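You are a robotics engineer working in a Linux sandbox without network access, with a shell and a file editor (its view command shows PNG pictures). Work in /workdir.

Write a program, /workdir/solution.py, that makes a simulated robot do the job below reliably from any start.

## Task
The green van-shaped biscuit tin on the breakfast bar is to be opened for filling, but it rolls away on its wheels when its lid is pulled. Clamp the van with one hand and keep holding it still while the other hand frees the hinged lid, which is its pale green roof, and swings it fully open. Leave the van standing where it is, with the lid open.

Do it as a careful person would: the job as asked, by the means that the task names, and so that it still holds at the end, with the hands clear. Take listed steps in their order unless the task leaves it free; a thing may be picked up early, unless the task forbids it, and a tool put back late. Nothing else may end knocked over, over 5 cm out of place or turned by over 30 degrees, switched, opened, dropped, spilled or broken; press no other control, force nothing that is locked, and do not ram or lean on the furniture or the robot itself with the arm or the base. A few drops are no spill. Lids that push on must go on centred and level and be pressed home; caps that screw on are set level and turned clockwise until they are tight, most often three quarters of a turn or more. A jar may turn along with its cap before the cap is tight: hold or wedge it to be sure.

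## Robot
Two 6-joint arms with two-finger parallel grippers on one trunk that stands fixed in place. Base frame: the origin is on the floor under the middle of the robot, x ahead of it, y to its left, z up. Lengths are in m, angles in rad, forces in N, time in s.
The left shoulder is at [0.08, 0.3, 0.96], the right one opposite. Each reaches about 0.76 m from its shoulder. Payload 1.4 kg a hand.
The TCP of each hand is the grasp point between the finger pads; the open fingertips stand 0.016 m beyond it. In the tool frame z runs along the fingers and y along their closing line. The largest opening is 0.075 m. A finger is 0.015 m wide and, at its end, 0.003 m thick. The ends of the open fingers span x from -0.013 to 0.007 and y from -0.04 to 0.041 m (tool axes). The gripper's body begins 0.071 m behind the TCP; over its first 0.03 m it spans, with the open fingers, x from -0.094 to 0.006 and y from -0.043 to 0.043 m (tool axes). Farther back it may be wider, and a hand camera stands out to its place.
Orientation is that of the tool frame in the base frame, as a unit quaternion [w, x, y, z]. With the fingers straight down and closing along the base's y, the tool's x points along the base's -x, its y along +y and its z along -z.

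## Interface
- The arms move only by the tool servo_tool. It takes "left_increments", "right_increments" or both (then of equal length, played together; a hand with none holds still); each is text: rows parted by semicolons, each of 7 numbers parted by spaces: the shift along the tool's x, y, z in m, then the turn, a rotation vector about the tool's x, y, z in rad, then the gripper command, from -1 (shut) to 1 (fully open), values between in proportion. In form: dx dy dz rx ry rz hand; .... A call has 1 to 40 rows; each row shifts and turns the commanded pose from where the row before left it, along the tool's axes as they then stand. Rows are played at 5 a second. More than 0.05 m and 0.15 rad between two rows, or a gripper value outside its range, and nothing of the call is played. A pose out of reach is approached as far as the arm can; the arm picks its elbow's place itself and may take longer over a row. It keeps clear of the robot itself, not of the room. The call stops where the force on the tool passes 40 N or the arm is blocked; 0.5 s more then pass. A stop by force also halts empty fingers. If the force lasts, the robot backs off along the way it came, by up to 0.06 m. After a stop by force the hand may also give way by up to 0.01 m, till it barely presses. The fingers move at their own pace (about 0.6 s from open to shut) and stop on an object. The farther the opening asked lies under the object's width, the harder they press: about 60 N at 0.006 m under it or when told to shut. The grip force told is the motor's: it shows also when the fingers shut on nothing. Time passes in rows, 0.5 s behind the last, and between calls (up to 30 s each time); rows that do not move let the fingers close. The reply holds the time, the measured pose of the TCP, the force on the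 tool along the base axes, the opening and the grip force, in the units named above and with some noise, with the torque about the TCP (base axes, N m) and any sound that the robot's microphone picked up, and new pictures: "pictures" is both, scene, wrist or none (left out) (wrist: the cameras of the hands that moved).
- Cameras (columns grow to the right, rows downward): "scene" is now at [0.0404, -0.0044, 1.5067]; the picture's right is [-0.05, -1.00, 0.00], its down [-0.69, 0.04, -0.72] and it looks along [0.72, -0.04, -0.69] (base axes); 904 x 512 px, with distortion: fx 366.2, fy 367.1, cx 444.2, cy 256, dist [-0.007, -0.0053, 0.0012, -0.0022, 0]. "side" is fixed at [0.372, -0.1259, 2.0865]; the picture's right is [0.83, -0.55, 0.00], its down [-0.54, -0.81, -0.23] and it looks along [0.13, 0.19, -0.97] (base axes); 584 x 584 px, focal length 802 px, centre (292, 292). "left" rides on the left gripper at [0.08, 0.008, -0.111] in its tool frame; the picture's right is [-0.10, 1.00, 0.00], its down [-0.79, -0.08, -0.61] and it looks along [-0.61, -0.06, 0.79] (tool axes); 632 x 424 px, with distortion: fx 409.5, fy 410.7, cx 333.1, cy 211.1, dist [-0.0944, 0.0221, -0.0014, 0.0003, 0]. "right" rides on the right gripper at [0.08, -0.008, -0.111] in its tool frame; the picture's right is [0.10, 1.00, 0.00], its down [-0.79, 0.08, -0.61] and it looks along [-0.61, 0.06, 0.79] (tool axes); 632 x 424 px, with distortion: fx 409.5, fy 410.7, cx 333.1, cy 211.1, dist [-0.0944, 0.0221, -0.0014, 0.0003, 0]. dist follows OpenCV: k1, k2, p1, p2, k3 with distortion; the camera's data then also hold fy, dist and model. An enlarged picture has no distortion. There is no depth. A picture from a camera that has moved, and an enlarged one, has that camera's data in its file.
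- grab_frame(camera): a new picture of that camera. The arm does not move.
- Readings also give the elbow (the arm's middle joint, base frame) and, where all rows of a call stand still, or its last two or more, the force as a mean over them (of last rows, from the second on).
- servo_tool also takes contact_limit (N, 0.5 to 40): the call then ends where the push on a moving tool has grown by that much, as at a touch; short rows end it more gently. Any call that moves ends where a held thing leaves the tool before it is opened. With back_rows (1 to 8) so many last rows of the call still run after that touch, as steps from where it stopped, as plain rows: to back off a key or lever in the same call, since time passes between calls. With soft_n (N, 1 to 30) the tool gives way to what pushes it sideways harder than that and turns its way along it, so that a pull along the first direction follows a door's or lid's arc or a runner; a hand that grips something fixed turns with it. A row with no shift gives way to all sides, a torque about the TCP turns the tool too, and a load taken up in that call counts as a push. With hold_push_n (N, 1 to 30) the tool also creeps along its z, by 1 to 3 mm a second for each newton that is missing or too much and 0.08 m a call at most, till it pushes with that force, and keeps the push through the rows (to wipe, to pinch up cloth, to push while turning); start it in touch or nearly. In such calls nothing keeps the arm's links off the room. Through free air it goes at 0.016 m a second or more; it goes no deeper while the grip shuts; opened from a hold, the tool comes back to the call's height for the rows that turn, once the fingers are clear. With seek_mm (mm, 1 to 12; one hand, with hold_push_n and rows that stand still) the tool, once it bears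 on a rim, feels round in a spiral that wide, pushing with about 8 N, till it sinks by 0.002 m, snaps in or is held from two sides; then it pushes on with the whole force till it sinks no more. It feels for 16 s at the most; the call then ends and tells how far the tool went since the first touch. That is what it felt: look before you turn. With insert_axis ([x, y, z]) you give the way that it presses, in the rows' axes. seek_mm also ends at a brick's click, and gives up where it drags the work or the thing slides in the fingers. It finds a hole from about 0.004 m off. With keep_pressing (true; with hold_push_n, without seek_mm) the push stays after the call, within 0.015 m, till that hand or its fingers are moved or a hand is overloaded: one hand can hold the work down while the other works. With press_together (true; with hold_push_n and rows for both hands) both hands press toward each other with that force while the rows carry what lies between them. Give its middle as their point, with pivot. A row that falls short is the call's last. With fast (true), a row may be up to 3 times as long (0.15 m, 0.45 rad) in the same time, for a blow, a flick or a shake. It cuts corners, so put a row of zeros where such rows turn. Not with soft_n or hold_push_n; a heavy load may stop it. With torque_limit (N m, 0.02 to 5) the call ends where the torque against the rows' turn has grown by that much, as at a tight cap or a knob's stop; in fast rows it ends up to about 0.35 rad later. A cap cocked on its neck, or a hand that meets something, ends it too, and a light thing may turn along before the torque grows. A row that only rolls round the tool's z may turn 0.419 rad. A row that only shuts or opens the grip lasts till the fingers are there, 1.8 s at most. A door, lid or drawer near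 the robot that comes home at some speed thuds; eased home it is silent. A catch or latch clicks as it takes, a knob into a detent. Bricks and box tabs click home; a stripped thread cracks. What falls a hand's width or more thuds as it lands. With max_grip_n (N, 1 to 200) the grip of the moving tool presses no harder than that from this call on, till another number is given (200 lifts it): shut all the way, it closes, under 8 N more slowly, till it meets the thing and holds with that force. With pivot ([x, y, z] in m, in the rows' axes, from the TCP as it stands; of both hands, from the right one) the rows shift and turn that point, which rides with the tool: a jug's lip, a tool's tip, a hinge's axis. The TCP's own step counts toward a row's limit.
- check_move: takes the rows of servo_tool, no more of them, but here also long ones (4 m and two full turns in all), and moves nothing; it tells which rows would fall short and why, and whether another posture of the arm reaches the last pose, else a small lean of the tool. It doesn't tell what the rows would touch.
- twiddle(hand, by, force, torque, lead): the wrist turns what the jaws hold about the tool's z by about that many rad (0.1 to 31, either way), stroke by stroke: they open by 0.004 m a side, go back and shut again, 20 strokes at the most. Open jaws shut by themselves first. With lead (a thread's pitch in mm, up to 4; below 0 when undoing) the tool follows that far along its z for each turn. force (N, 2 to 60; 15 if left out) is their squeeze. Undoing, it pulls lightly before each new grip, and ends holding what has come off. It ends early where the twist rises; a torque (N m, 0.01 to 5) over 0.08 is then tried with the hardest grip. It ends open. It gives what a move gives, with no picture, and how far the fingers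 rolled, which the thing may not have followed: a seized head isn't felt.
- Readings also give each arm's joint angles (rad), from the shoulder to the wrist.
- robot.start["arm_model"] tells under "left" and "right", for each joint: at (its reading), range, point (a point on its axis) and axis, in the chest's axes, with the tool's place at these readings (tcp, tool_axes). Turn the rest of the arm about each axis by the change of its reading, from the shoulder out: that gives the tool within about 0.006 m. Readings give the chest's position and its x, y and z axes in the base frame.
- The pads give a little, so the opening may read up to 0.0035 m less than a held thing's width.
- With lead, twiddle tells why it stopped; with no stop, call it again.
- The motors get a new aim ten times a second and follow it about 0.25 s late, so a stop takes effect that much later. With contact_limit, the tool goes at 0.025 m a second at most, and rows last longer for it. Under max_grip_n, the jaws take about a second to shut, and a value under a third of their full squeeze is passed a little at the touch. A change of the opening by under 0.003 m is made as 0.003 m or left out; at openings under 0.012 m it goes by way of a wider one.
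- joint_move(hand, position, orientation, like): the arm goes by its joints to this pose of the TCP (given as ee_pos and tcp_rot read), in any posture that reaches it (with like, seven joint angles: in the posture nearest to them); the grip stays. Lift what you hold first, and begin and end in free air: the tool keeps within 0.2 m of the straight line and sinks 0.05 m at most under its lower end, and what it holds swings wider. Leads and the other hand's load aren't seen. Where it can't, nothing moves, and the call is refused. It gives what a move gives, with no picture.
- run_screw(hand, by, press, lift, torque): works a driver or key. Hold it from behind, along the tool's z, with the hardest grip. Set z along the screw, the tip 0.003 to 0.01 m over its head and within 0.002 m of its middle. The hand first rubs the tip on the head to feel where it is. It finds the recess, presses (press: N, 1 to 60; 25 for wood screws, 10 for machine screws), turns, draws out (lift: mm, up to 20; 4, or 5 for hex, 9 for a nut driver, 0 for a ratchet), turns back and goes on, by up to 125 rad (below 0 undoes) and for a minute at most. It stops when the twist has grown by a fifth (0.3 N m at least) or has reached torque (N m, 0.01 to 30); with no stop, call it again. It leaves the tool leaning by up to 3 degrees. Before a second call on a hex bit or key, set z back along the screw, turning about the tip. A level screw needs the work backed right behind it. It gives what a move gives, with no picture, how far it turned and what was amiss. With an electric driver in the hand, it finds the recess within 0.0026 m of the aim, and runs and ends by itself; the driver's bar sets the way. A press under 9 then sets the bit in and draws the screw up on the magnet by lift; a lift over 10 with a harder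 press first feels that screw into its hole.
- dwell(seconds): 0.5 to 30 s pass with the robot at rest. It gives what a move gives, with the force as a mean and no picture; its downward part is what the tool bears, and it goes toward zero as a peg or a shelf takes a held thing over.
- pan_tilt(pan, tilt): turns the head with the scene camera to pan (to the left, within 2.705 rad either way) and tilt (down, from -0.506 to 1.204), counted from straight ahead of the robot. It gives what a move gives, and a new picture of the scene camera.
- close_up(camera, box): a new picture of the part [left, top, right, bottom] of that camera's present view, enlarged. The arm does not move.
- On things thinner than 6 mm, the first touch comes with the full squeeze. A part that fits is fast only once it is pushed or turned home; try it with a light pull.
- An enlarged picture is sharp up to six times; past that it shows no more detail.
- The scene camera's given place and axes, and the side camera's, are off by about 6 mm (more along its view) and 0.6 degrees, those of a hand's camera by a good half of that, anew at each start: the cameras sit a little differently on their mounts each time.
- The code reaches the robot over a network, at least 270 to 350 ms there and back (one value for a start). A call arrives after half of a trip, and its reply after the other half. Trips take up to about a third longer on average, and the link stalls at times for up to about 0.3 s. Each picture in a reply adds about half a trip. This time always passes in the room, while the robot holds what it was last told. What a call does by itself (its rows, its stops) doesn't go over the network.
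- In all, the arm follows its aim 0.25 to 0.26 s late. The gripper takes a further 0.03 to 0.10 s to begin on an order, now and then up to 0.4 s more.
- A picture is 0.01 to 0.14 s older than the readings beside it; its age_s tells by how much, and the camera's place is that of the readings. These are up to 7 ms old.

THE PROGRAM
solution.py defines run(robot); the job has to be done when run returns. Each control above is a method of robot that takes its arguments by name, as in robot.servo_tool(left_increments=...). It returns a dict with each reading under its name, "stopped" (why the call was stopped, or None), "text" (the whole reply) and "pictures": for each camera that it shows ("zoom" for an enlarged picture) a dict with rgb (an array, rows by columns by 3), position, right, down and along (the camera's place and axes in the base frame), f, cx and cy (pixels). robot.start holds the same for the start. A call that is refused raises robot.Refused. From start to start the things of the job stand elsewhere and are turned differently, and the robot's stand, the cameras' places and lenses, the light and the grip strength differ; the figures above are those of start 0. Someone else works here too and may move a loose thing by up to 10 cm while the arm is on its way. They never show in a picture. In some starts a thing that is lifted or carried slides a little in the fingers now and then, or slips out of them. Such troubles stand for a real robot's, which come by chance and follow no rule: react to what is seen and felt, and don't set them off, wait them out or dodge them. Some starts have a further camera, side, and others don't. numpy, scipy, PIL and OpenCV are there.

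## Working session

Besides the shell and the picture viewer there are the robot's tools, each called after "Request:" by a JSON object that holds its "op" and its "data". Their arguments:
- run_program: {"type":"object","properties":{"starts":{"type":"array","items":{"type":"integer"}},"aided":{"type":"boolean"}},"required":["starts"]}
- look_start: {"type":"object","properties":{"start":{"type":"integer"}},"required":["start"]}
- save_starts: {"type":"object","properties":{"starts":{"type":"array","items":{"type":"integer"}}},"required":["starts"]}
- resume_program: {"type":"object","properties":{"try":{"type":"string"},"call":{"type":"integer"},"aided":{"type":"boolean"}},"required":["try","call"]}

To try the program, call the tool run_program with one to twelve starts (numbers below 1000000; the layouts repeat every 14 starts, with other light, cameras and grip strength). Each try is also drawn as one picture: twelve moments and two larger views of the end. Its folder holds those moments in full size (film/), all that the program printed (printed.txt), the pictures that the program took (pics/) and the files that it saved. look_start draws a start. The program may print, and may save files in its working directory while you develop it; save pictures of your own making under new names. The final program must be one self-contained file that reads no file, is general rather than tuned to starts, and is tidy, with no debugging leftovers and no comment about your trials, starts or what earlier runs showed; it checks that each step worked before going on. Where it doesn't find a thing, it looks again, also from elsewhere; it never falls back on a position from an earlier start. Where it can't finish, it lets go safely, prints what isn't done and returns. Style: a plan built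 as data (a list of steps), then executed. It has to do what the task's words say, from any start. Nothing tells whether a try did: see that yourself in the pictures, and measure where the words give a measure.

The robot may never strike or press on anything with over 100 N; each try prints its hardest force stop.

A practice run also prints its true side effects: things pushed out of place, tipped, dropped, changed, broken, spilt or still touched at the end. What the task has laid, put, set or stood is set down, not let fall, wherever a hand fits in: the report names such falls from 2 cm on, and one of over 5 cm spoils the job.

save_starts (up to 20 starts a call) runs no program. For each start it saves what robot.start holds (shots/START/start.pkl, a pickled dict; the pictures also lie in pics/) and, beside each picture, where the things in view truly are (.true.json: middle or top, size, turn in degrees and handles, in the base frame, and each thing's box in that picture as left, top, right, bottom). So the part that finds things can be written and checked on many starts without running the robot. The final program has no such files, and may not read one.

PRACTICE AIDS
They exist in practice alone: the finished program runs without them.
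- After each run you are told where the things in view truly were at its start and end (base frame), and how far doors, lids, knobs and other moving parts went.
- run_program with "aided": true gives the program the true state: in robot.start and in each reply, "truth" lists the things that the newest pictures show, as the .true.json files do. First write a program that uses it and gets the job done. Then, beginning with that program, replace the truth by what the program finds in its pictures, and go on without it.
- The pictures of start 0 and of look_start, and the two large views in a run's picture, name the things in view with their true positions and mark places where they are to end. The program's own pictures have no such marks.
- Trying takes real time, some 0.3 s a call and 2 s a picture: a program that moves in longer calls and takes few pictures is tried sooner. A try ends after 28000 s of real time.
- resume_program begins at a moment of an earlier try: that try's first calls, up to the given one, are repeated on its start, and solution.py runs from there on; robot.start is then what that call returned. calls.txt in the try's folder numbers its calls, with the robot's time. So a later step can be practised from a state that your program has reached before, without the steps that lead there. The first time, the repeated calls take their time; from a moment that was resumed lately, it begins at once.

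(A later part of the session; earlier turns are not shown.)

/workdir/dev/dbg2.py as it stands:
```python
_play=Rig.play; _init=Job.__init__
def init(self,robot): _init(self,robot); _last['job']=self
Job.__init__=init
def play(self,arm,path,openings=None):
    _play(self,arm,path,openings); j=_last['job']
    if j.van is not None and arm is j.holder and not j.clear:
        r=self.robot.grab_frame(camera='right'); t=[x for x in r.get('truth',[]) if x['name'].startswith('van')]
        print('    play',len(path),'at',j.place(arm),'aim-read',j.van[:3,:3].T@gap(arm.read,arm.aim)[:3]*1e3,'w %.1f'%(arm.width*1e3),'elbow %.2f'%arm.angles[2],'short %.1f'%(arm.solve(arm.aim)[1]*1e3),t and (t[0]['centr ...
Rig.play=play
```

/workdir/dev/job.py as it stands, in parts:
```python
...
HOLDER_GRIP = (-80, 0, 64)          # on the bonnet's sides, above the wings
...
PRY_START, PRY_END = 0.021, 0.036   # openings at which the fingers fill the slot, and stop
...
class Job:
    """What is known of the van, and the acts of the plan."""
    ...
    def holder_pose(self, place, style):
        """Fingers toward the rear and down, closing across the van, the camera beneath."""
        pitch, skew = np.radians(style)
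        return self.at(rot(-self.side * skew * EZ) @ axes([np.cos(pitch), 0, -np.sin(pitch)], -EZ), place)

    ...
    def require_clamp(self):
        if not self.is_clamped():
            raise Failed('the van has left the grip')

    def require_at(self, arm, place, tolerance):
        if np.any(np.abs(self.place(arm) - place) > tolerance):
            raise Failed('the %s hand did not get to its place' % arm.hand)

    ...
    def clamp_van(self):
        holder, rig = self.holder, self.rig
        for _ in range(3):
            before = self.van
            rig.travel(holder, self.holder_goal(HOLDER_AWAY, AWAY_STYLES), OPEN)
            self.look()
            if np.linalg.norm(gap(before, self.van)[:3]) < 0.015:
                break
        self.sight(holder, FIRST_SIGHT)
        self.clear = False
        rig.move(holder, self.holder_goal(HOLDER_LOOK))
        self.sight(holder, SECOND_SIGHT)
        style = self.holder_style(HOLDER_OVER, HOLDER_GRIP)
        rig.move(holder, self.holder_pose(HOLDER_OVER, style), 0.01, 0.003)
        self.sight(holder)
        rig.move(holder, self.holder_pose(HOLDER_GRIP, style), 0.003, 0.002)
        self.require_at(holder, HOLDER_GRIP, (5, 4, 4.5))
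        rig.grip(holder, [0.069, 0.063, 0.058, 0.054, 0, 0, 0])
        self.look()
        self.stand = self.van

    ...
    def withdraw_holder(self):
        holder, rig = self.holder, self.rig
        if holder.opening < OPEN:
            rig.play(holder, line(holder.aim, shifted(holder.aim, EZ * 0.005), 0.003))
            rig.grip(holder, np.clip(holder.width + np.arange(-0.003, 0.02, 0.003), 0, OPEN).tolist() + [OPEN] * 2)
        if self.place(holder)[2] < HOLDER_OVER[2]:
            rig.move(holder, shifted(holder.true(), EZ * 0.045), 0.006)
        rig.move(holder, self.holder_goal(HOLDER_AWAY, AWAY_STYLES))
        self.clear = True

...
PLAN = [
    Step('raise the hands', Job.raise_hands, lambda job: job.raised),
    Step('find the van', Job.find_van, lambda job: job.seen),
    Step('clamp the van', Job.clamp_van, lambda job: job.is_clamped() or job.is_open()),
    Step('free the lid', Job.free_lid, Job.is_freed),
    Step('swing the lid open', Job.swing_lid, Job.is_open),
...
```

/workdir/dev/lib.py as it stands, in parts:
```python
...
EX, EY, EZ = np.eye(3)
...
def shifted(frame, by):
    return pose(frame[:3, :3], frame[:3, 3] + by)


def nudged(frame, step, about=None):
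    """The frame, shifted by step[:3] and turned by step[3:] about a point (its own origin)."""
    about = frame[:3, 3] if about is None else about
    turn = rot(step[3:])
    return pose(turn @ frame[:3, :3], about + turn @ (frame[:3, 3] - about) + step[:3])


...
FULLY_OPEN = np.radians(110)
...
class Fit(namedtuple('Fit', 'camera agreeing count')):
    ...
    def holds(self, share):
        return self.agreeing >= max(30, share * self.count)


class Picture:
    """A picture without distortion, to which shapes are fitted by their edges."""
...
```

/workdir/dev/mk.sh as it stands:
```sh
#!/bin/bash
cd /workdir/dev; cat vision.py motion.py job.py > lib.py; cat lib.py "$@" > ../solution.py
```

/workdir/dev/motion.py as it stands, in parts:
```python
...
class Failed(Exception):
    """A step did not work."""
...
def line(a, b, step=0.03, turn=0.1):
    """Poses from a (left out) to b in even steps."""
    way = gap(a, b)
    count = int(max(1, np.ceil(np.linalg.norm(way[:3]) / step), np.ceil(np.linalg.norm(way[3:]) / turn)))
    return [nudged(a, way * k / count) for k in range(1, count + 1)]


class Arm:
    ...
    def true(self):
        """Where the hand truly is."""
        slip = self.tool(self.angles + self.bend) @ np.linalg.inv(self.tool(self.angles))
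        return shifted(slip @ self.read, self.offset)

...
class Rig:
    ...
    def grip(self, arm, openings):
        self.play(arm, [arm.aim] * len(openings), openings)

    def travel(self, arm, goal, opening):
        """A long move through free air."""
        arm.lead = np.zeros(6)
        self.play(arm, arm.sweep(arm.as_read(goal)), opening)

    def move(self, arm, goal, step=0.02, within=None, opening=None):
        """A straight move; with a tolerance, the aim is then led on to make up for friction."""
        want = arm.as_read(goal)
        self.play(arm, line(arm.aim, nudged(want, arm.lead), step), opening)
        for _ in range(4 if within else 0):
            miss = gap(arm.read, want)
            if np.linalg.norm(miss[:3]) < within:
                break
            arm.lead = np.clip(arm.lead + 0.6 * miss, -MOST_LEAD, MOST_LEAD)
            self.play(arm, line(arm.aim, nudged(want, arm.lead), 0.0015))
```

```bash
cd /workdir/runs; grep -hv left 017_*/log.txt
```

```text
  inspect scene True 177 192 (array([628.1,   9.6, 917.5]), 74.2) lid 0.0 [0.621, 0.017]75.0 lid -0.0 t None
  inspect scene True 176 192 (array([628.1,   9.7, 917.5]), 74.3) lid 0.0 [0.621, 0.017]75.0 lid -0.0 t None
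  sight right 266 315 at [-162.1   54.6  151.5] corr [-9.  -6.1 -0.2] [ 0.7 -0.3 -0.3] [0.621, 0.017]75.0 lid -0.0
    play 8 at [-139.6    0.2   92.6] aim-read [-0.4 -0.2 -2.6] w 75.0 elbow 0.87 short 0.0 ([0.621, 0.017, 0.977], 75.0)
  sight right 154 167 at [-140.4   -0.9   91. ] corr [-0.7 -1.1 -1.6] [-0.8 -0.1 -0.1] [0.621, 0.017]75.0 lid -0.0
    play 7 at [-81.4   0.4  86.5] aim-read [ 1.4 -0.4 -3.5] w 75.0 elbow 0.63 short 0.0 ([0.621, 0.017, 0.977], 75.0)
    play 2 at [-80.3  -1.2  85.7] aim-read [ 1.1  0.9 -4.8] w 75.0 elbow 0.58 short 0.0 ([0.621, 0.017, 0.977], 75.0)
  sight right 135 148 at [-81.2  -3.   85. ] corr [-0.9 -1.8 -0.6] [-0.1  0.1 -0. ] [0.621, 0.017]75.0 lid -0.0
    play 7 at [-79.6  -2.4  59.4] aim-read [0.5 2.2 2.5] w 75.0 elbow 0.73 short 0.0 ([0.621, 0.019, 0.977], 75.0)
    play 3 at [-79.6  -1.6  59.8] aim-read [0.2 2.8 4.8] w 75.0 elbow 0.75 short 0.0 ([0.621, 0.019, 0.977], 75.0)
    play 2 at [-80.2  -0.7  60.4] aim-read [0.6 2.9 6.7] w 75.0 elbow 0.77 short 0.0 ([0.621, 0.019, 0.977], 75.0)
    play 2 at [-80.4  -0.3  60.3] aim-read [0.9 2.9 8.9] w 75.0 elbow 0.77 short 0.0 ([0.621, 0.019, 0.977], 75.0)
    play 2 at [-79.9   0.7  60.6] aim-read [ 0.6  2.1 10.8] w 75.0 elbow 0.77 short 0.0 ([0.621, 0.019, 0.977], 75.0)
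  at right (-80, 0, 64) miss [ 0.1  0.7 -3.4] lead [0.7 2.8 7.4] pitch 30.3
    play 7 at [-80.1   1.7  64.5] aim-read [0.9 1.1 6.9] w 55.6 elbow 0.78 short 0.0 ([0.62, 0.02, 0.977], 74.0)
  inspect scene True 172 193 (array([628.2,  12.8, 917.2]), 73.6) lid 0.0 [0.62, 0.02]74.0 lid -0.0 t None
  inspect scene True 151 197 (array([627.9,  12.5, 917.8]), 73.4) lid 7.0 [0.621, 0.02]74.0 lid 7.0 t None
  inspect scene True 175 196 (array([625.9,  12.6, 919.6]), 73.4) lid 110.5 [0.62, 0.02]74.0 lid 110.0 t None
    play 2 at [-85.3   0.5  65.2] aim-read [ 3.9 -2.   9.1] w 55.6 elbow 0.76 short 0.0 ([0.617, 0.018, 0.979], 74.0)
    play 10 at [-85.8   0.3  65. ] aim-read [ 4.3 -1.8  9.3] w 73.1 elbow 0.76 short 0.0 ([0.616, 0.019, 0.977], 75.0)
    play 8 at [-86.6   5.1 121.4] aim-read [ 1.5 -2.  -4. ] w 73.1 elbow 0.32 short 1.3 ([0.616, 0.019, 0.977], 75.0)
    play 8 at [-147.9   60.8  150.2] aim-read [-1.4  2.   7.3] w 73.1 elbow 0.79 short 0.0 ([0.616, 0.019, 0.977], 75.0)
  inspect scene True 187 215 (array([621.4,  11.8, 919.6]), 73.9) lid 110.0 [0.616, 0.019]75.0 lid 109.7 t None
The lid is open and the hands are clear.
  inspect scene True 174 191 (array([632.7, -32.1, 913.3]), 74.7) lid 0.0 [0.621, -0.02]75.0 lid -0.0 t None
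  inspect scene True 174 191 (array([632.7, -32.1, 913.3]), 74.7) lid 0.0 [0.621, -0.02]75.0 lid -0.0 t None
  sight right 223 248 at [-167.    48.2  138.1] corr [-14.5  -8.4 -14.5] [ 6.   1.1 -4.9] [0.621, -0.02]75.0 lid -0.0
    play 8 at [-140.     1.    91.8] aim-read [ 0.  -1.  -1.8] w 75.0 elbow 0.92 short 0.0 ([0.621, -0.02, 0.977], 75.0)
  sight right 152 167 at [-139.9   -1.1   90.9] corr [ 0.1 -2.1 -0.9] [-0.5  0.2  0.1] [0.621, -0.02]75.0 lid -0.0
    play 7 at [-82.4   1.5  86.8] aim-read [ 2.4 -1.5 -3.8] w 75.0 elbow 0.83 short 0.0 ([0.621, -0.02, 0.977], 75.0)
    play 2 at [-81.1   0.6  85.4] aim-read [ 2.6 -1.5 -4.6] w 75.0 elbow 0.83 short 0.0 ([0.621, -0.02, 0.977], 75.0)
  sight right 138 150 at [-83.1   0.1  84.3] corr [-1.9 -0.5 -1.1] [-0.1  0.  -0.2] [0.621, -0.02]75.0 lid -0.0
    play 7 at [-80.3  -1.8  60.5] aim-read [1.7 1.1 1.3] w 75.0 elbow 0.91 short 0.0 ([0.621, -0.02, 0.977], 75.0)
    play 2 at [-79.7  -1.3  59.3] aim-read [1.3 1.8 4.7] w 75.0 elbow 0.92 short 0.0 ([0.621, -0.018, 0.977], 75.0)
    play 3 at [-79.7  -1.1  59.6] aim-read [1.1 2.3 7.2] w 75.0 elbow 0.93 short 0.0 ([0.621, -0.018, 0.977], 75.0)
    play 2 at [-80.5   0.6  62.2] aim-read [1.6 1.4 7.3] w 75.0 elbow 0.92 short 0.0 ([0.621, -0.018, 0.977], 75.0)
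    play 1 at [-79.7  -0.1  63. ] aim-read [1.2 1.7 7.5] w 75.0 elbow 0.92 short 0.0 ([0.621, -0.018, 0.977], 75.0)
  at right (-80, 0, 64) miss [ 0.3 -0.1 -1. ] lead [1.4 1.6 6.5] pitch 30.1
    play 7 at [-80.2   1.1  61.9] aim-read [1.6 0.4 8.7] w 55.6 elbow 0.94 short 0.0 ([0.621, -0.018, 0.977], 75.0)
  inspect scene True 173 191 (array([633.2, -29.8, 913.3]), 74.2) lid 0.0 [0.621, -0.018]75.0 lid -0.0 t None
  inspect scene True 148 191 (array([633.1, -29.7, 913.1]), 74.2) lid 9.5 [0.621, -0.018]75.0 lid 9.3 t None
  inspect scene True 174 194 (array([630.8, -29.6, 914.5]), 74.3) lid 111.0 [0.619, -0.018]75.0 lid 110.0 t None
    play 2 at [-84.9   2.2  63.5] aim-read [ 4.2 -3.3 11.1] w 55.6 elbow 0.92 short 0.0 ([0.616, -0.019, 0.979], 74.0)
    play 10 at [-82.   -1.5  69.6] aim-read [1.5 0.1 4.6] w 74.1 elbow 0.91 short 0.0 ([0.62, -0.019, 0.977], 75.0)
    play 8 at [-81.6  -1.2 125.9] aim-read [ 1.1  1.1 -5.2] w 74.1 elbow 0.56 short 0.0 ([0.62, -0.019, 0.977], 75.0)
    play 7 at [-147.8   58.4  149.2] aim-read [-0.8  3.1  7.3] w 74.1 elbow 0.77 short 0.0 ([0.62, -0.019, 0.977], 75.0)
  inspect scene True 197 214 (array([630.5, -31.2, 914.5]), 74.3) lid 110.5 [0.62, -0.019]75.0 lid 109.9 t None
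The lid is open and the hands are clear.
```

```bash
cd /workdir/dev; python3 - <<'E'
j=open('job.py').read()
j=j.replace("""            rig.play(holder, line(holder.aim, shifted(holder.aim, EZ * 0.005), 0.003))
""","")
j=j.replace("""            rig.move(holder, shifted(holder.true(), EZ * 0.045), 0.006)""","""            low = holder.true()
            rig.move(holder, nudged(low, np.r_[EZ * 0.04, -0.12 * low[:3, 1]]), 0.006)""")
j=j.replace("""        rig.grip(holder, [0.069, 0.063, 0.058, 0.054, 0, 0, 0])
""","""        rig.grip(holder, [0.069, 0.063, 0.058, 0.054, 0, 0])
        rig.relax(holder)
""")
j=j.replace("self.require_at(holder, HOLDER_GRIP, (5, 4, 4.5))","self.require_at(holder, HOLDER_GRIP, (5, 4, 5.5))")
open('job.py','w').write(j)
m=open('motion.py').read()
m=m.replace('''    def travel(self''','''    def relax(self, arm):
        """Brings the aim to where the hand is, so that it neither pushes nor pulls what it holds."""
        arm.lead = np.zeros(6)
        self.play(arm, line(arm.aim, arm.read, 0.003))

    def travel(self''')
open('motion.py','w').write(m)
E
./mk.sh dbg.py dbg2.py
```

```text
(no output)
```

Request:
{"op": "run_program", "data": {"starts": [46,48,49,36], "aided": true}}

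```text
start 46: the program ran to its end; ended at 105 s after 67 calls; force stops 0; side effects: none; picture: runs/018_start46/film.png
truly, at the start (base frame, m): van-shaped biscuit tin middle [0.621, 0.017, 0.977], turned 75.0 degrees; biscuit tin lid middle [0.629, 0.05, 1.021], turned to -0.0 degrees (shut 0.0, open 110.0); front van wheels middle [0.602, -0.051, 0.941], turned to 0.0 degrees (shut 0.0, open 360.0); rear van wheels middle [0.637, 0.079, 0.941], turned to 0.0 degrees (shut 0.0, open 360.0); left bar cupboard left door middle [0.395, 0.267, 0.491], turned to 0.0 degrees (shut 0.0, open 90.0); left bar cupboard right door middle [0.395, -0.119, 0.491], turned to 0.0 degrees (shut 0.0, open 90.0)
truly, at the end (base frame, m): van-shaped biscuit tin middle [0.621, 0.02, 0.977], turned 74.0 degrees; biscuit tin lid middle [0.655, 0.143, 1.081], turned to 110.0 degrees (shut 0.0, open 110.0); front van wheels middle [0.602, -0.047, 0.941], turned to 9.0 degrees (shut 0.0, open 360.0); rear van wheels middle [0.638, 0.082, 0.941], turned to 8.9 degrees (shut 0.0, open 360.0)
truly, parts that move: biscuit tin lid turns from 0 (shut) to 110 (open) degrees: -0 at the start, -0 to 110 on the way, 110 at the end; front van wheels turns from 0 (shut) to 360 (open) degrees: 0 at the start, 0 to 9 on the way, 9 at the end; rear van wheels turns from 0 (shut) to 360 (open) degrees: 0 at the start, 0 to 8.9 on the way, 8.9 at the end; left bar cupboard left door turns from 0 (shut) to 90 (open) degrees: 0 at the start, 0 to 0 on the way, 0 at the end; left bar cupboard right door turns from 0 (shut) to 90 (open) degrees: 0 at the start, 0 to 0 on the way, 0 at the end
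The lid is open and the hands are clear.

start 48: the program ran to its end; ended at 105 s after 69 calls; force stops 0; side effects: none; picture: runs/018_start48/film.png
truly, at the start (base frame, m): van-shaped biscuit tin middle [0.621, -0.02, 0.977], turned 75.0 degrees; biscuit tin lid middle [0.629, 0.013, 1.021], turned to -0.0 degrees (shut 0.0, open 110.0); front van wheels middle [0.602, -0.088, 0.941], turned to -0.0 degrees (shut 0.0, open 360.0); left bar cupboard left door middle [0.395, 0.367, 0.491], turned to 0.0 degrees (shut 0.0, open 90.0); rear van wheels middle [0.637, 0.042, 0.941], turned to -0.0 degrees (shut 0.0, open 360.0); right bar cupboard left door middle [0.395, -0.405, 0.491], turned to 0.0 degrees (shut 0.0, open 90.0)
truly, at the end (base frame, m): van-shaped biscuit tin middle [0.62, -0.017, 0.977], turned 74.0 degrees; biscuit tin lid middle [0.655, 0.106, 1.081], turned to 110.0 degrees (shut 0.0, open 110.0); front van wheels middle [0.601, -0.084, 0.941], turned to 8.2 degrees (shut 0.0, open 360.0); rear van wheels middle [0.638, 0.045, 0.941], turned to 8.7 degrees (shut 0.0, open 360.0)
truly, parts that move: biscuit tin lid turns from 0 (shut) to 110 (open) degrees: -0 at the start, -0 to 110 on the way, 110 at the end; front van wheels turns from 0 (shut) to 360 (open) degrees: -0 at the start, -0 to 8.4 on the way, 8.2 at the end; left bar cupboard left door turns from 0 (shut) to 90 (open) degrees: 0 at the start, 0 to 0 on the way, 0 at the end; rear van wheels turns from 0 (shut) to 360 (open) degrees: -0 at the start, -0 to 8.7 on the way, 8.7 at the end; right bar cupboard left door turns from 0 (shut) to 90 (open) degrees: 0 at the start, 0 to 0 on the way, 0 at the end
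The lid is open and the hands are clear.

start 49: the program ran to its end; ended at 108 s after 63 calls; force stops 0; side effects: none; picture: runs/018_start49/film.png
truly, at the start (base frame, m): van-shaped biscuit tin middle [0.631, 0.002, 0.977], turned 75.0 degrees; biscuit tin lid middle [0.639, 0.035, 1.021], turned to -0.0 degrees (shut 0.0, open 110.0); ballpoint pen middle [0.399, -0.532, 0.924], turned -130.0 degrees; rear van wheels middle [0.647, 0.064, 0.941], turned to 0.0 degrees (shut 0.0, open 360.0)
truly, at the end (base frame, m): van-shaped biscuit tin middle [0.629, 0.006, 0.977], turned 75.0 degrees; biscuit tin lid middle [0.663, 0.129, 1.081], turned to 109.6 degrees (shut 0.0, open 110.0); front van wheels middle [0.611, -0.061, 0.941], turned to 11.6 degrees (shut 0.0, open 360.0); rear van wheels middle [0.646, 0.068, 0.941], turned to 12.7 degrees (shut 0.0, open 360.0)
truly, parts that move: biscuit tin lid turns from 0 (shut) to 110 (open) degrees: -0 at the start, -0 to 110 on the way, 109.6 at the end; rear van wheels turns from 0 (shut) to 360 (open) degrees: 0 at the start, 0 to 12.7 on the way, 12.7 at the end; front van wheels turns from 0 (shut) to 360 (open) degrees: 0 at the start, 0 to 11.6 on the way, 11.6 at the end
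The lid is open and the hands are clear.

start 36: the program ran to its end; ended at 99 s after 64 calls; force stops 0; side effects: none; picture: runs/018_start36/film.png
truly, at the start (base frame, m): van-shaped biscuit tin middle [0.571, -0.032, 0.977], turned 75.0 degrees; biscuit tin lid middle [0.579, 0.001, 1.021], turned to -0.0 degrees (shut 0.0, open 110.0); ballpoint pen middle [0.399, -0.682, 0.924], turned -130.0 degrees; rear van wheels middle [0.587, 0.03, 0.941], turned to 0.0 degrees (shut 0.0, open 360.0)
truly, at the end (base frame, m): van-shaped biscuit tin middle [0.571, -0.031, 0.977], turned 75.0 degrees; biscuit tin lid middle [0.604, 0.093, 1.081], turned to 110.0 degrees (shut 0.0, open 110.0); front van wheels middle [0.554, -0.099, 0.941], turned to 3.6 degrees (shut 0.0, open 360.0); rear van wheels middle [0.587, 0.031, 0.941], turned to 2.9 degrees (shut 0.0, open 360.0)
truly, parts that move: biscuit tin lid turns from 0 (shut) to 110 (open) degrees: -0 at the start, -0 to 110 on the way, 110 at the end; rear van wheels turns from 0 (shut) to 360 (open) degrees: 0 at the start, 0 to 2.9 on the way, 2.9 at the end; front van wheels turns from 0 (shut) to 360 (open) degrees: 0 at the start, 0 to 3.6 on the way, 3.6 at the end
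The lid is open and the hands are clear.
```

```bash
cd /workdir/runs; for d in 018_*; do echo $d; grep -v left $d/log.txt | sed -n '/at right/,$p'; done
```

```text
018_start36
  at right (-80, 0, 64) miss [ 0.7 -0.7  1.3] lead [ 1.1 -0.4 -4.8] pitch 30.0
    play 6 at [-79.7  -1.1  63.6] aim-read [ 0.7  0.7 -4.4] w 55.6 elbow 1.20 short 0.0 ([0.571, -0.032, 0.977], 75.0)
    play 2 at [-80.   -1.4  63.6] aim-read [0.3 0.3 0. ] w 55.6 elbow 1.19 short 0.0 ([0.571, -0.032, 0.977], 75.0)
  inspect scene True 171 190 (array([586.8, -36.9, 921.8]), 75.0) lid 0.0 [0.571, -0.032]75.0 lid -0.0 t None
  inspect scene True 147 190 (array([586.4, -36.5, 922.5]), 75.0) lid 7.5 [0.571, -0.031]75.0 lid 7.6 t None
  inspect scene True 174 195 (array([586.1, -36.1, 922.5]), 74.9) lid 111.0 [0.571, -0.031]75.0 lid 110.0 t None
    play 10 at [-80.8  -1.3  63.1] aim-read [ 0.1  0.5 -0.1] w 73.6 elbow 1.19 short 0.0 ([0.571, -0.031, 0.977], 75.0)
    play 7 at [-79.9  -1.5  96.9] aim-read [-0.8  0.1  6.2] w 73.6 elbow 1.21 short 0.0 ([0.571, -0.031, 0.977], 75.0)
    play 8 at [-150.8   58.9  146.5] aim-read [0.7 1.1 3.4] w 73.6 elbow 1.06 short 0.0 ([0.571, -0.031, 0.977], 75.0)
  inspect scene True 179 216 (array([585.2, -36.2, 923.6]), 74.8) lid 110.5 [0.571, -0.031]75.0 lid 110.0 t None
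The lid is open and the hands are clear.
018_start46
  at right (-80, 0, 64) miss [-0.4  0.6 -3.8] lead [0.6 2.5 7.2] pitch 30.4
    play 6 at [-81.    1.9  62.3] aim-read [1.6 0.6 8.9] w 55.6 elbow 0.77 short 0.0 ([0.62, 0.02, 0.977], 74.0)
    play 4 at [-81.7   1.6  62.2] aim-read [0.6 0.3 0.1] w 55.6 elbow 0.77 short 0.0 ([0.62, 0.02, 0.977], 74.0)
  inspect scene True 174 193 (array([628. ,  12.7, 917.2]), 73.5) lid 0.0 [0.62, 0.02]74.0 lid -0.0 t None
  inspect scene True 150 198 (array([627.2,  12.4, 918.4]), 73.3) lid 7.0 [0.62, 0.02]74.0 lid 7.2 t None
  inspect scene True 174 195 (array([626.1,  12.5, 919.5]), 73.4) lid 110.5 [0.62, 0.02]74.0 lid 110.0 t None
    play 10 at [-83.4  -2.6  58.2] aim-read [0.2 0.5 2.1] w 74.0 elbow 0.77 short 0.0 ([0.621, 0.02, 0.977], 74.0)
    play 7 at [-82.5  -3.   88.7] aim-read [-0.8  0.4  9.5] w 74.0 elbow 0.83 short 0.0 ([0.621, 0.02, 0.977], 74.0)
    play 9 at [-149.5   59.2  152.4] aim-read [-0.5  0.8 -2.4] w 74.0 elbow 0.81 short 0.0 ([0.621, 0.02, 0.977], 74.0)
  inspect scene True 190 215 (array([626.5,  12.7, 919.5]), 73.7) lid 110.5 [0.621, 0.02]74.0 lid 110.0 t None
The lid is open and the hands are clear.
018_start48
  at right (-80, 0, 64) miss [-1.6  1.8 -0.4] lead [-0.   1.8  7.3] pitch 30.3
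    play 6 at [-81.7   2.7  67.4] aim-read [ 1.6 -0.7  3.9] w 55.4 elbow 0.94 short 0.0 ([0.62, -0.017, 0.977], 74.0)
    play 2 at [-81.6   2.3  67.4] aim-read [0.  0.3 0. ] w 55.4 elbow 0.94 short 0.0 ([0.62, -0.017, 0.977], 74.0)
  inspect scene True 172 191 (array([632.7, -29. , 913.3]), 73.9) lid 0.0 [0.62, -0.017]74.0 lid -0.0 t None
  inspect scene True 147 191 (array([632.3, -29.4, 913.7]), 73.8) lid 8.0 [0.62, -0.017]74.0 lid 8.0 t None
  inspect scene True 174 194 (array([631.4, -29.2, 914.4]), 73.8) lid 110.5 [0.62, -0.017]74.0 lid 110.0 t None
    play 10 at [-84.8   0.1  62.4] aim-read [ 0.8 -0.8  4. ] w 72.9 elbow 0.96 short 0.0 ([0.62, -0.017, 0.977], 74.0)
    play 7 at [-83.6  -0.6  91.7] aim-read [-1.4  1.  10.9] w 72.9 elbow 1.00 short 0.0 ([0.62, -0.017, 0.977], 74.0)
    play 8 at [-151.2   59.4  155.8] aim-read [ 1.3  0.6 -6.1] w 72.9 elbow 0.81 short 0.0 ([0.62, -0.017, 0.977], 74.0)
  inspect scene True 200 214 (array([631.4, -29.1, 914.4]), 73.9) lid 110.5 [0.62, -0.017]74.0 lid 110.0 t None
The lid is open and the hands are clear.
018_start49
  at right (-80, 0, 64) miss [ 0.5 -0.8 -1.6] lead [ 1.4 -0.5 -7.2] pitch 26.1
    play 6 at [-78.2  -0.2  61.5] aim-read [-0.3 -0.3 -4.7] w 55.6 elbow 0.85 short 0.0 ([0.631, 0.003, 0.977], 76.0)
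    play 2 at [-77.6  -0.6  61.5] aim-read [-0.6  0.3 -0.1] w 55.6 elbow 0.86 short 0.0 ([0.631, 0.004, 0.977], 76.0)
  inspect scene True 177 193 (array([632.4,   4.7, 916. ]), 75.7) lid 0.0 [0.631, 0.004]76.0 lid -0.0 t None
  inspect scene True 152 193 (array([633.3,   4.6, 915.3]), 75.5) lid 7.0 [0.631, 0.004]76.0 lid 6.8 t None
  inspect scene True 180 196 (array([631. ,   4.6, 917.5]), 75.3) lid 111.0 [0.631, 0.004]75.0 lid 110.0 t None
    play 10 at [-80.    0.2  60.5] aim-read [ 0.3 -1.2 -0.6] w 74.0 elbow 0.85 short 0.0 ([0.629, 0.004, 0.977], 75.0)
    play 7 at [-78.1   0.4  92.6] aim-read [-2.1 -0.1  7.8] w 74.0 elbow 0.92 short 0.0 ([0.629, 0.006, 0.977], 75.0)
    play 9 at [-149.9   60.1  156.2] aim-read [-0.  -0.3 -6.3] w 74.0 elbow 0.82 short 0.0 ([0.629, 0.006, 0.977], 75.0)
  inspect scene True 203 217 (array([628.7,   7.1, 917.9]), 74.5) lid 110.5 [0.629, 0.006]75.0 lid 109.6 t None
The lid is open and the hands are clear.
```

```bash
cd /workdir/dev; python3 - <<'E'
j=open('job.py').read()
j=j.replace("""        rig.move(holder, self.holder_pose(HOLDER_GRIP, style), 0.003, 0.002)
""","""        holder.lead[2] = 0.002          # rather too high at first than down on the wings
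        rig.move(holder, self.holder_pose(HOLDER_GRIP, style), 0.003, 0.002)
""")
open('job.py','w').write(j)
m=open('motion.py').read()
m=m.replace("range(4 if within else 0)","range(5 if within else 0)")
open('motion.py','w').write(m)
E
cat > inj.py <<'E'
CEN={0:(.571,.016),1:(.549,-.048),2:(.571,-.044),3:(.504,.002),4:(.621,.017),5:(.482,-.048),6:(.621,-.02),7:(.631,.002),8:(.571,-.032),9:(.571,-.049),10:(.553,.002),11:(.547,.002),12:(.621,-.073),13:(.578,.002)}
_run=run
def once(name,before=None,after=None,times=1,**glob):
    i=[k for k,s in enumerate(PLAN) if s.name.startswith(name)][0]; act=PLAN[i].act; n=[0]
    def f(job):
        n[0]+=1
        if n[0]>times: return act(job)
        old={k:globals()[k] for k in glob}; globals().update(glob)
        try:
            if before: before(job)
            act(job)
            if after: after(job)
        finally: globals().update(old)
    PLAN[i]=PLAN[i]._replace(act=f)
def boom(job): raise Failed('injected')
def run(robot):
    c=[x for x in robot.start['truth'] if x['name'].startswith('van')][0]['centre']
    k=min(CEN,key=lambda k:np.hypot(c[0]-CEN[k][0],c[1]-CEN[k][1])); R=np.radians
    if k==0: once('swing',FULLY_OPEN=R(60))
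    if k==1: once('free',PRY_END=0.018)
    if k==2: once('clamp',HOLDER_GRIP=(-80,0,80))
    if k==3:
        lk=Job.look; n=[0]
        def look(self):
            lk(self); n[0]+=1
            if n[0] in (1,2): self.van=shifted(self.van,np.array([.05,.07,0]))
        Job.look=look
    if k==4: once('swing',FULLY_OPEN=R(98))
    if k==5: once('swing',before=boom)
    if k==6: once('swing',FULLY_OPEN=R(50),after=lambda job:(job.rig.grip(job.holder,[.06,.065,.065]),job.require_clamp()))
    if k==7: robot.pan_tilt(pan=2.0,tilt=0.2)
    if k==8: once('swing',FULLY_OPEN=R(21))
    if k==9: once('swing',FULLY_OPEN=R(13))
    if k==10: Picture.green_places=lambda *a:[]
    if k==11: once('free',PRY_END=0.018,times=99)
    _run(robot)
E
./mk.sh dbg.py inj.py
```

```text
(no output)
```

Request:
{"op": "run_program", "data": {"starts": [0,1,2,3,4,5,6,7,8,9,10,11], "aided": true}}

```text
start 0: the program ran to its end; ended at 136 s after 81 calls; force stops 0; side effects: none; picture: runs/019_start0/film.png
truly, at the start (base frame, m): van-shaped biscuit tin middle [0.571, 0.016, 0.977], turned 75.0 degrees; biscuit tin lid middle [0.579, 0.049, 1.021], turned to -0.0 degrees (shut 0.0, open 110.0); ballpoint pen middle [0.399, -0.482, 0.924], turned -130.0 degrees; rear van wheels middle [0.587, 0.078, 0.941], turned to 0.0 degrees (shut 0.0, open 360.0); front van wheels middle [0.552, -0.052, 0.941], turned to 0.0 degrees (shut 0.0, open 360.0)
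truly, at the end (base frame, m): van-shaped biscuit tin middle [0.571, 0.016, 0.977], turned 75.0 degrees; biscuit tin lid middle [0.604, 0.139, 1.081], turned to 110.0 degrees (shut 0.0, open 110.0); front van wheels middle [0.552, -0.052, 0.941], turned to -1.0 degrees (shut 0.0, open 360.0); rear van wheels middle [0.588, 0.077, 0.941], turned to 0.9 degrees (shut 0.0, open 360.0); ballpoint pen middle [0.399, -0.482, 0.924], turned -130.0 degrees
truly, parts that move: biscuit tin lid turns from 0 (shut) to 110 (open) degrees: -0 at the start, -0 to 110 on the way, 110 at the end; rear van wheels turns from 0 (shut) to 360 (open) degrees: 0 at the start, -0.7 to 0.9 on the way, 0.9 at the end; front van wheels turns from 0 (shut) to 360 (open) degrees: 0 at the start, -1.9 to 0.7 on the way, -1 at the end
Could not swing the lid open: the check after it failed.
The lid is open and the hands are clear.

start 1: the program ran to its end; ended at 125 s after 75 calls; force stops 0; side effects: none; picture: runs/019_start1/film.png
truly, at the start (base frame, m): van-shaped biscuit tin middle [0.549, -0.048, 0.977], turned 75.0 degrees; biscuit tin lid middle [0.557, -0.015, 1.021], turned to -0.0 degrees (shut 0.0, open 110.0); front van wheels middle [0.53, -0.116, 0.941], turned to -0.0 degrees (shut 0.0, open 360.0); rear van wheels middle [0.565, 0.014, 0.941], turned to -0.0 degrees (shut 0.0, open 360.0); left bar cupboard left door middle [0.445, 0.267, 0.491], turned to 0.0 degrees (shut 0.0, open 90.0)
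truly, at the end (base frame, m): van-shaped biscuit tin middle [0.548, -0.046, 0.977], turned 74.0 degrees; biscuit tin lid middle [0.582, 0.078, 1.081], turned to 110.0 degrees (shut 0.0, open 110.0); front van wheels middle [0.529, -0.113, 0.941], turned to 4.8 degrees (shut 0.0, open 360.0); rear van wheels middle [0.565, 0.016, 0.941], turned to 5.8 degrees (shut 0.0, open 360.0); ballpoint pen middle [0.499, -0.582, 0.924], turned -130.0 degrees
truly, parts that move: biscuit tin lid turns from 0 (shut) to 110 (open) degrees: -0 at the start, -0 to 110 on the way, 110 at the end; front van wheels turns from 0 (shut) to 360 (open) degrees: -0 at the start, -0 to 4.8 on the way, 4.8 at the end; rear van wheels turns from 0 (shut) to 360 (open) degrees: -0 at the start, -0 to 5.8 on the way, 5.8 at the end; left bar cupboard left door turns from 0 (shut) to 90 (open) degrees: 0 at the start, 0 to 0 on the way, 0 at the end
Could not free the lid: the check after it failed.
The lid is open and the hands are clear.

start 2: the program ran to its end; ended at 101 s after 59 calls; force stops 0; side effects: none; picture: runs/019_start2/film.png
truly, at the start (base frame, m): van-shaped biscuit tin middle [0.571, -0.044, 0.977], turned 75.0 degrees; biscuit tin lid middle [0.579, -0.011, 1.021], turned to -0.0 degrees (shut 0.0, open 110.0); ballpoint pen middle [0.399, -0.482, 0.924], turned -130.0 degrees; rear van wheels middle [0.587, 0.018, 0.941], turned to -0.0 degrees (shut 0.0, open 360.0)
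truly, at the end (base frame, m): van-shaped biscuit tin middle [0.57, -0.043, 0.977], turned 75.0 degrees; biscuit tin lid middle [0.604, 0.08, 1.081], turned to 110.0 degrees (shut 0.0, open 110.0); front van wheels middle [0.552, -0.111, 0.941], turned to 1.7 degrees (shut 0.0, open 360.0); rear van wheels middle [0.587, 0.018, 0.941], turned to 2.5 degrees (shut 0.0, open 360.0); ballpoint pen middle [0.399, -0.482, 0.924], turned -130.0 degrees
truly, parts that move: biscuit tin lid turns from 0 (shut) to 110 (open) degrees: -0 at the start, -0 to 110 on the way, 110 at the end; rear van wheels turns from 0 (shut) to 360 (open) degrees: -0 at the start, -0 to 2.5 on the way, 2.5 at the end; front van wheels turns from 0 (shut) to 360 (open) degrees: -0 at the start, -0 to 1.7 on the way, 1.7 at the end
The lid is open and the hands are clear.

start 3: the program ran to its end; ended at 114 s after 63 calls; force stops 0; side effects: none; picture: runs/019_start3/film.png
truly, at the start (base frame, m): van-shaped biscuit tin middle [0.504, 0.002, 0.977], turned 75.0 degrees; biscuit tin lid middle [0.512, 0.035, 1.021], turned to -0.0 degrees (shut 0.0, open 110.0); front van wheels middle [0.485, -0.066, 0.941], turned to -0.0 degrees (shut 0.0, open 360.0); rear van wheels middle [0.52, 0.064, 0.941], turned to -0.0 degrees (shut 0.0, open 360.0); left bar cupboard left door middle [0.395, 0.317, 0.491], turned to 0.0 degrees (shut 0.0, open 90.0); left bar cupboard right door middle [0.395, -0.069, 0.491], turned to 0.0 degrees (shut 0.0, open 90.0)
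truly, at the end (base frame, m): van-shaped biscuit tin middle [0.502, 0.002, 0.977], turned 74.0 degrees; biscuit tin lid middle [0.538, 0.125, 1.081], turned to 110.0 degrees (shut 0.0, open 110.0); front van wheels middle [0.483, -0.065, 0.941], turned to 1.3 degrees (shut 0.0, open 360.0); rear van wheels middle [0.52, 0.064, 0.941], turned to 1.1 degrees (shut 0.0, open 360.0); ballpoint pen middle [0.449, -0.532, 0.924], turned -130.0 degrees
truly, parts that move: biscuit tin lid turns from 0 (shut) to 110 (open) degrees: -0 at the start, -0 to 110 on the way, 110 at the end; front van wheels turns from 0 (shut) to 360 (open) degrees: -0 at the start, -0 to 1.4 on the way, 1.3 at the end; rear van wheels turns from 0 (shut) to 360 (open) degrees: -0 at the start, -0 to 1.4 on the way, 1.1 at the end; left bar cupboard left door turns from 0 (shut) to 90 (open) degrees: 0 at the start, 0 to 0 on the way, 0 at the end; left bar cupboard right door turns from 0 (shut) to 90 (open) degrees: 0 at the start, 0 to 0 on the way, 0 at the end
Could not clamp the van: the right hand does not see the van where it was.
The lid is open and the hands are clear.

start 4: the program ran to its end; ended at 140 s after 78 calls; force stops 0; side effects: none; picture: runs/019_start4/film.png
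truly, at the start (base frame, m): van-shaped biscuit tin middle [0.621, 0.017, 0.977], turned 75.0 degrees; biscuit tin lid middle [0.629, 0.05, 1.021], turned to -0.0 degrees (shut 0.0, open 110.0); front van wheels middle [0.602, -0.051, 0.941], turned to 0.0 degrees (shut 0.0, open 360.0); ballpoint pen middle [0.449, -0.582, 0.924], turned -130.0 degrees; rear van wheels middle [0.637, 0.079, 0.941], turned to 0.0 degrees (shut 0.0, open 360.0); left bar cupboard left door middle [0.395, 0.267, 0.491], turned to 0.0 degrees (shut 0.0, open 90.0); left bar cupboard right door middle [0.395, -0.119, 0.491], turned to 0.0 degrees (shut 0.0, open 90.0)
truly, at the end (base frame, m): van-shaped biscuit tin middle [0.621, 0.02, 0.977], turned 74.0 degrees; biscuit tin lid middle [0.656, 0.143, 1.081], turned to 110.0 degrees (shut 0.0, open 110.0); front van wheels middle [0.602, -0.047, 0.941], turned to 8.3 degrees (shut 0.0, open 360.0); rear van wheels middle [0.638, 0.082, 0.941], turned to 8.4 degrees (shut 0.0, open 360.0)
truly, parts that move: biscuit tin lid turns from 0 (shut) to 110 (open) degrees: -0 at the start, -0 to 110 on the way, 110 at the end; front van wheels turns from 0 (shut) to 360 (open) degrees: 0 at the start, 0 to 8.3 on the way, 8.3 at the end; rear van wheels turns from 0 (shut) to 360 (open) degrees: 0 at the start, 0 to 8.4 on the way, 8.4 at the end; left bar cupboard left door turns from 0 (shut) to 90 (open) degrees: 0 at the start, 0 to 0 on the way, 0 at the end; left bar cupboard right door turns from 0 (shut) to 90 (open) degrees: 0 at the start, 0 to 0 on the way, 0 at the end
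Could not swing the lid open: the check after it failed.
The lid is open and the hands are clear.

start 5: the program ran to its end; ended at 119 s after 68 calls; force stops 0; side effects: none; picture: runs/019_start5/film.png
truly, at the start (base frame, m): van-shaped biscuit tin middle [0.482, -0.048, 0.977], turned 75.0 degrees; biscuit tin lid middle [0.49, -0.015, 1.021], turned to -0.0 degrees (shut 0.0, open 110.0); front van wheels middle [0.463, -0.116, 0.941], turned to -0.0 degrees (shut 0.0, open 360.0); rear van wheels middle [0.498, 0.014, 0.941], turned to -0.0 degrees (shut 0.0, open 360.0); left bar cupboard left door middle [0.445, 0.267, 0.491], turned to 0.0 degrees (shut 0.0, open 90.0)
truly, at the end (base frame, m): van-shaped biscuit tin middle [0.482, -0.047, 0.977], turned 75.0 degrees; biscuit tin lid middle [0.515, 0.076, 1.081], turned to 110.0 degrees (shut 0.0, open 110.0); front van wheels middle [0.464, -0.115, 0.941], turned to 1.4 degrees (shut 0.0, open 360.0); rear van wheels middle [0.499, 0.014, 0.941], turned to 1.7 degrees (shut 0.0, open 360.0); ballpoint pen middle [0.499, -0.582, 0.924], turned -130.0 degrees
truly, parts that move: biscuit tin lid turns from 0 (shut) to 110 (open) degrees: -0 at the start, -0 to 110 on the way, 110 at the end; front van wheels turns from 0 (shut) to 360 (open) degrees: -0 at the start, -0 to 1.4 on the way, 1.4 at the end; rear van wheels turns from 0 (shut) to 360 (open) degrees: -0 at the start, -0 to 1.7 on the way, 1.7 at the end; left bar cupboard left door turns from 0 (shut) to 90 (open) degrees: 0 at the start, 0 to 0 on the way, 0 at the end
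Could not swing the lid open: injected.
The lid is open and the hands are clear.

start 6: the program ran to its end; ended at 150 s after 87 calls; force stops 0; side effects: none; picture: runs/019_start6/film.png
truly, at the start (base frame, m): van-shaped biscuit tin middle [0.621, -0.02, 0.977], turned 75.0 degrees; biscuit tin lid middle [0.629, 0.013, 1.021], turned to -0.0 degrees (shut 0.0, open 110.0); ballpoint pen middle [0.449, -0.482, 0.924], turned -130.0 degrees; front van wheels middle [0.602, -0.088, 0.941], turned to -0.0 degrees (shut 0.0, open 360.0); left bar cupboard left door middle [0.395, 0.367, 0.491], turned to 0.0 degrees (shut 0.0, open 90.0); rear van wheels middle [0.637, 0.042, 0.941], turned to -0.0 degrees (shut 0.0, open 360.0); right bar cupboard left door middle [0.395, -0.405, 0.491], turned to 0.0 degrees (shut 0.0, open 90.0)
truly, at the end (base frame, m): van-shaped biscuit tin middle [0.621, -0.019, 0.977], turned 75.0 degrees; biscuit tin lid middle [0.655, 0.104, 1.081], turned to 109.9 degrees (shut 0.0, open 110.0); front van wheels middle [0.603, -0.087, 0.941], turned to 6.0 degrees (shut 0.0, open 360.0); rear van wheels middle [0.638, 0.043, 0.941], turned to 1.7 degrees (shut 0.0, open 360.0); ballpoint pen middle [0.449, -0.482, 0.924], turned -130.0 degrees
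truly, parts that move: biscuit tin lid turns from 0 (shut) to 110 (open) degrees: -0 at the start, -0 to 110 on the way, 109.9 at the end; front van wheels turns from 0 (shut) to 360 (open) degrees: -0 at the start, -0 to 6.1 on the way, 6 at the end; left bar cupboard left door turns from 0 (shut) to 90 (open) degrees: 0 at the start, 0 to 0 on the way, 0 at the end; rear van wheels turns from 0 (shut) to 360 (open) degrees: -0 at the start, -0.2 to 2.8 on the way, 1.7 at the end; right bar cupboard left door turns from 0 (shut) to 90 (open) degrees: 0 at the start, 0 to 0 on the way, 0 at the end
Could not swing the lid open: the van has left the grip.
The lid is open and the hands are clear.

start 7: the program ran to its end; ended at 108 s after 61 calls; force stops 0; side effects: none; picture: runs/019_start7/film.png
truly, at the start (base frame, m): van-shaped biscuit tin middle [0.631, 0.002, 0.977], turned 75.0 degrees; biscuit tin lid middle [0.639, 0.035, 1.021], turned to -0.0 degrees (shut 0.0, open 110.0); ballpoint pen middle [0.399, -0.532, 0.924], turned -130.0 degrees; rear van wheels middle [0.647, 0.064, 0.941], turned to 0.0 degrees (shut 0.0, open 360.0)
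truly, at the end (base frame, m): van-shaped biscuit tin middle [0.631, 0.002, 0.977], turned 75.0 degrees; biscuit tin lid middle [0.664, 0.126, 1.081], turned to 110.0 degrees (shut 0.0, open 110.0); front van wheels middle [0.613, -0.065, 0.941], turned to 4.2 degrees (shut 0.0, open 360.0); rear van wheels middle [0.648, 0.064, 0.941], turned to 1.8 degrees (shut 0.0, open 360.0)
truly, parts that move: biscuit tin lid turns from 0 (shut) to 110 (open) degrees: -0 at the start, -0 to 110 on the way, 110 at the end; rear van wheels turns from 0 (shut) to 360 (open) degrees: 0 at the start, 0 to 2.4 on the way, 1.8 at the end; front van wheels turns from 0 (shut) to 360 (open) degrees: 0 at the start, 0 to 4.2 on the way, 4.2 at the end
The lid is open and the hands are clear.

start 8: the program ran to its end; ended at 139 s after 80 calls; force stops 0; side effects: none; picture: runs/019_start8/film.png
truly, at the start (base frame, m): van-shaped biscuit tin middle [0.571, -0.032, 0.977], turned 75.0 degrees; biscuit tin lid middle [0.579, 0.001, 1.021], turned to -0.0 degrees (shut 0.0, open 110.0); ballpoint pen middle [0.399, -0.682, 0.924], turned -130.0 degrees; rear van wheels middle [0.587, 0.03, 0.941], turned to 0.0 degrees (shut 0.0, open 360.0)
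truly, at the end (base frame, m): van-shaped biscuit tin middle [0.57, -0.029, 0.977], turned 74.0 degrees; biscuit tin lid middle [0.604, 0.094, 1.081], turned to 110.0 degrees (shut 0.0, open 110.0); front van wheels middle [0.551, -0.097, 0.941], turned to 5.4 degrees (shut 0.0, open 360.0); rear van wheels middle [0.587, 0.032, 0.941], turned to 6.1 degrees (shut 0.0, open 360.0)
truly, parts that move: biscuit tin lid turns from 0 (shut) to 110 (open) degrees: -0 at the start, -0 to 110 on the way, 110 at the end; rear van wheels turns from 0 (shut) to 360 (open) degrees: 0 at the start, 0 to 6.1 on the way, 6.1 at the end; front van wheels turns from 0 (shut) to 360 (open) degrees: 0 at the start, 0 to 5.4 on the way, 5.4 at the end
Could not swing the lid open: the check after it failed.
The lid is open and the hands are clear.

start 9: the program ran to its end; ended at 149 s after 90 calls; force stops 0; side effects: none; picture: runs/019_start9/film.png
truly, at the start (base frame, m): van-shaped biscuit tin middle [0.571, -0.049, 0.977], turned 75.0 degrees; biscuit tin lid middle [0.579, -0.016, 1.021], turned to -0.0 degrees (shut 0.0, open 110.0); ballpoint pen middle [0.399, -0.782, 0.924], turned -130.0 degrees; rear van wheels middle [0.587, 0.013, 0.941], turned to 0.0 degrees (shut 0.0, open 360.0)
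truly, at the end (base frame, m): van-shaped biscuit tin middle [0.571, -0.048, 0.977], turned 74.0 degrees; biscuit tin lid middle [0.607, 0.075, 1.081], turned to 110.0 degrees (shut 0.0, open 110.0); front van wheels middle [0.552, -0.115, 0.941], turned to 3.3 degrees (shut 0.0, open 360.0); rear van wheels middle [0.589, 0.014, 0.941], turned to 5.5 degrees (shut 0.0, open 360.0)
truly, parts that move: biscuit tin lid turns from 0 (shut) to 110 (open) degrees: -0 at the start, -0 to 110 on the way, 110 at the end; rear van wheels turns from 0 (shut) to 360 (open) degrees: 0 at the start, -1.6 to 5.5 on the way, 5.5 at the end; front van wheels turns from 0 (shut) to 360 (open) degrees: 0 at the start, -2.2 to 3.3 on the way, 3.3 at the end
Could not swing the lid open: the check after it failed.
The lid is open and the hands are clear.

start 10: the program ran to its end; ended at 99 s after 80 calls; force stops 0; side effects: none; picture: runs/019_start10/film.png
truly, at the start (base frame, m): van-shaped biscuit tin middle [0.553, 0.002, 0.977], turned 75.0 degrees; biscuit tin lid middle [0.561, 0.035, 1.021], turned to -0.0 degrees (shut 0.0, open 110.0); front van wheels middle [0.534, -0.066, 0.941], turned to 0.0 degrees (shut 0.0, open 360.0); rear van wheels middle [0.569, 0.064, 0.941], turned to 0.0 degrees (shut 0.0, open 360.0); left bar cupboard left door middle [0.395, 0.317, 0.491], turned to 0.0 degrees (shut 0.0, open 90.0); left bar cupboard right door middle [0.395, -0.069, 0.491], turned to 0.0 degrees (shut 0.0, open 90.0)
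truly, at the end (base frame, m): van-shaped biscuit tin middle [0.553, 0.002, 0.977], turned 75.0 degrees; biscuit tin lid middle [0.561, 0.035, 1.021], turned to -0.0 degrees (shut 0.0, open 110.0); front van wheels middle [0.534, -0.066, 0.941], turned to 0.0 degrees (shut 0.0, open 360.0); rear van wheels middle [0.569, 0.064, 0.941], turned to 0.0 degrees (shut 0.0, open 360.0); ballpoint pen middle [0.449, -0.532, 0.924], turned -130.0 degrees
truly, parts that move: biscuit tin lid turns from 0 (shut) to 110 (open) degrees: -0 at the start, -0 to -0 on the way, -0 at the end; front van wheels turns from 0 (shut) to 360 (open) degrees: 0 at the start, 0 to 0 on the way, 0 at the end; rear van wheels turns from 0 (shut) to 360 (open) degrees: 0 at the start, 0 to 0 on the way, 0 at the end; left bar cupboard left door turns from 0 (shut) to 90 (open) degrees: 0 at the start, 0 to 0 on the way, 0 at the end; left bar cupboard right door turns from 0 (shut) to 90 (open) degrees: 0 at the start, 0 to 0 on the way, 0 at the end
Could not find the van: the van is not to be seen.
Could not find the van: the van is not to be seen.
Could not find the van: the van is not to be seen.
Could not find the van: the van is not to be seen.
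Could not find the van: the van is not to be seen.
Could not find the van: the van is not to be seen.
Not done: find the van; clamp the van; free the lid; swing the lid open; let go, with the lid open.

start 11: the program ran to its end; ended at 226 s after 161 calls; force stops 0; side effects: none; picture: runs/019_start11/film.png
truly, at the start (base frame, m): van-shaped biscuit tin middle [0.547, 0.002, 0.977], turned 75.0 degrees; biscuit tin lid middle [0.555, 0.035, 1.021], turned to -0.0 degrees (shut 0.0, open 110.0); front van wheels middle [0.528, -0.066, 0.941], turned to -0.0 degrees (shut 0.0, open 360.0); rear van wheels middle [0.563, 0.064, 0.941], turned to -0.0 degrees (shut 0.0, open 360.0); left bar cupboard left door middle [0.395, 0.317, 0.491], turned to 0.0 degrees (shut 0.0, open 90.0); left bar cupboard right door middle [0.395, -0.069, 0.491], turned to 0.0 degrees (shut 0.0, open 90.0)
truly, at the end (base frame, m): van-shaped biscuit tin middle [0.548, 0.005, 0.977], turned 75.0 degrees; biscuit tin lid middle [0.557, 0.038, 1.021], turned to -0.0 degrees (shut 0.0, open 110.0); front van wheels middle [0.529, -0.063, 0.941], turned to 9.3 degrees (shut 0.0, open 360.0); rear van wheels middle [0.564, 0.067, 0.941], turned to 4.2 degrees (shut 0.0, open 360.0)
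truly, parts that move: biscuit tin lid turns from 0 (shut) to 110 (open) degrees: -0 at the start, -0 to -0 on the way, -0 at the end; front van wheels turns from 0 (shut) to 360 (open) degrees: -0 at the start, -0 to 9.3 on the way, 9.3 at the end; rear van wheels turns from 0 (shut) to 360 (open) degrees: -0 at the start, -0 to 4.2 on the way, 4.2 at the end; left bar cupboard left door turns from 0 (shut) to 90 (open) degrees: 0 at the start, 0 to 0 on the way, 0 at the end; left bar cupboard right door turns from 0 (shut) to 90 (open) degrees: 0 at the start, 0 to 0 on the way, 0 at the end
Could not free the lid: the check after it failed.
Could not free the lid: the check after it failed.
Could not free the lid: the check after it failed.
Could not free the lid: the check after it failed.
Could not free the lid: the check after it failed.
Could not free the lid: the check after it failed.
Not done: free the lid; swing the lid open; let go, with the lid open.
```

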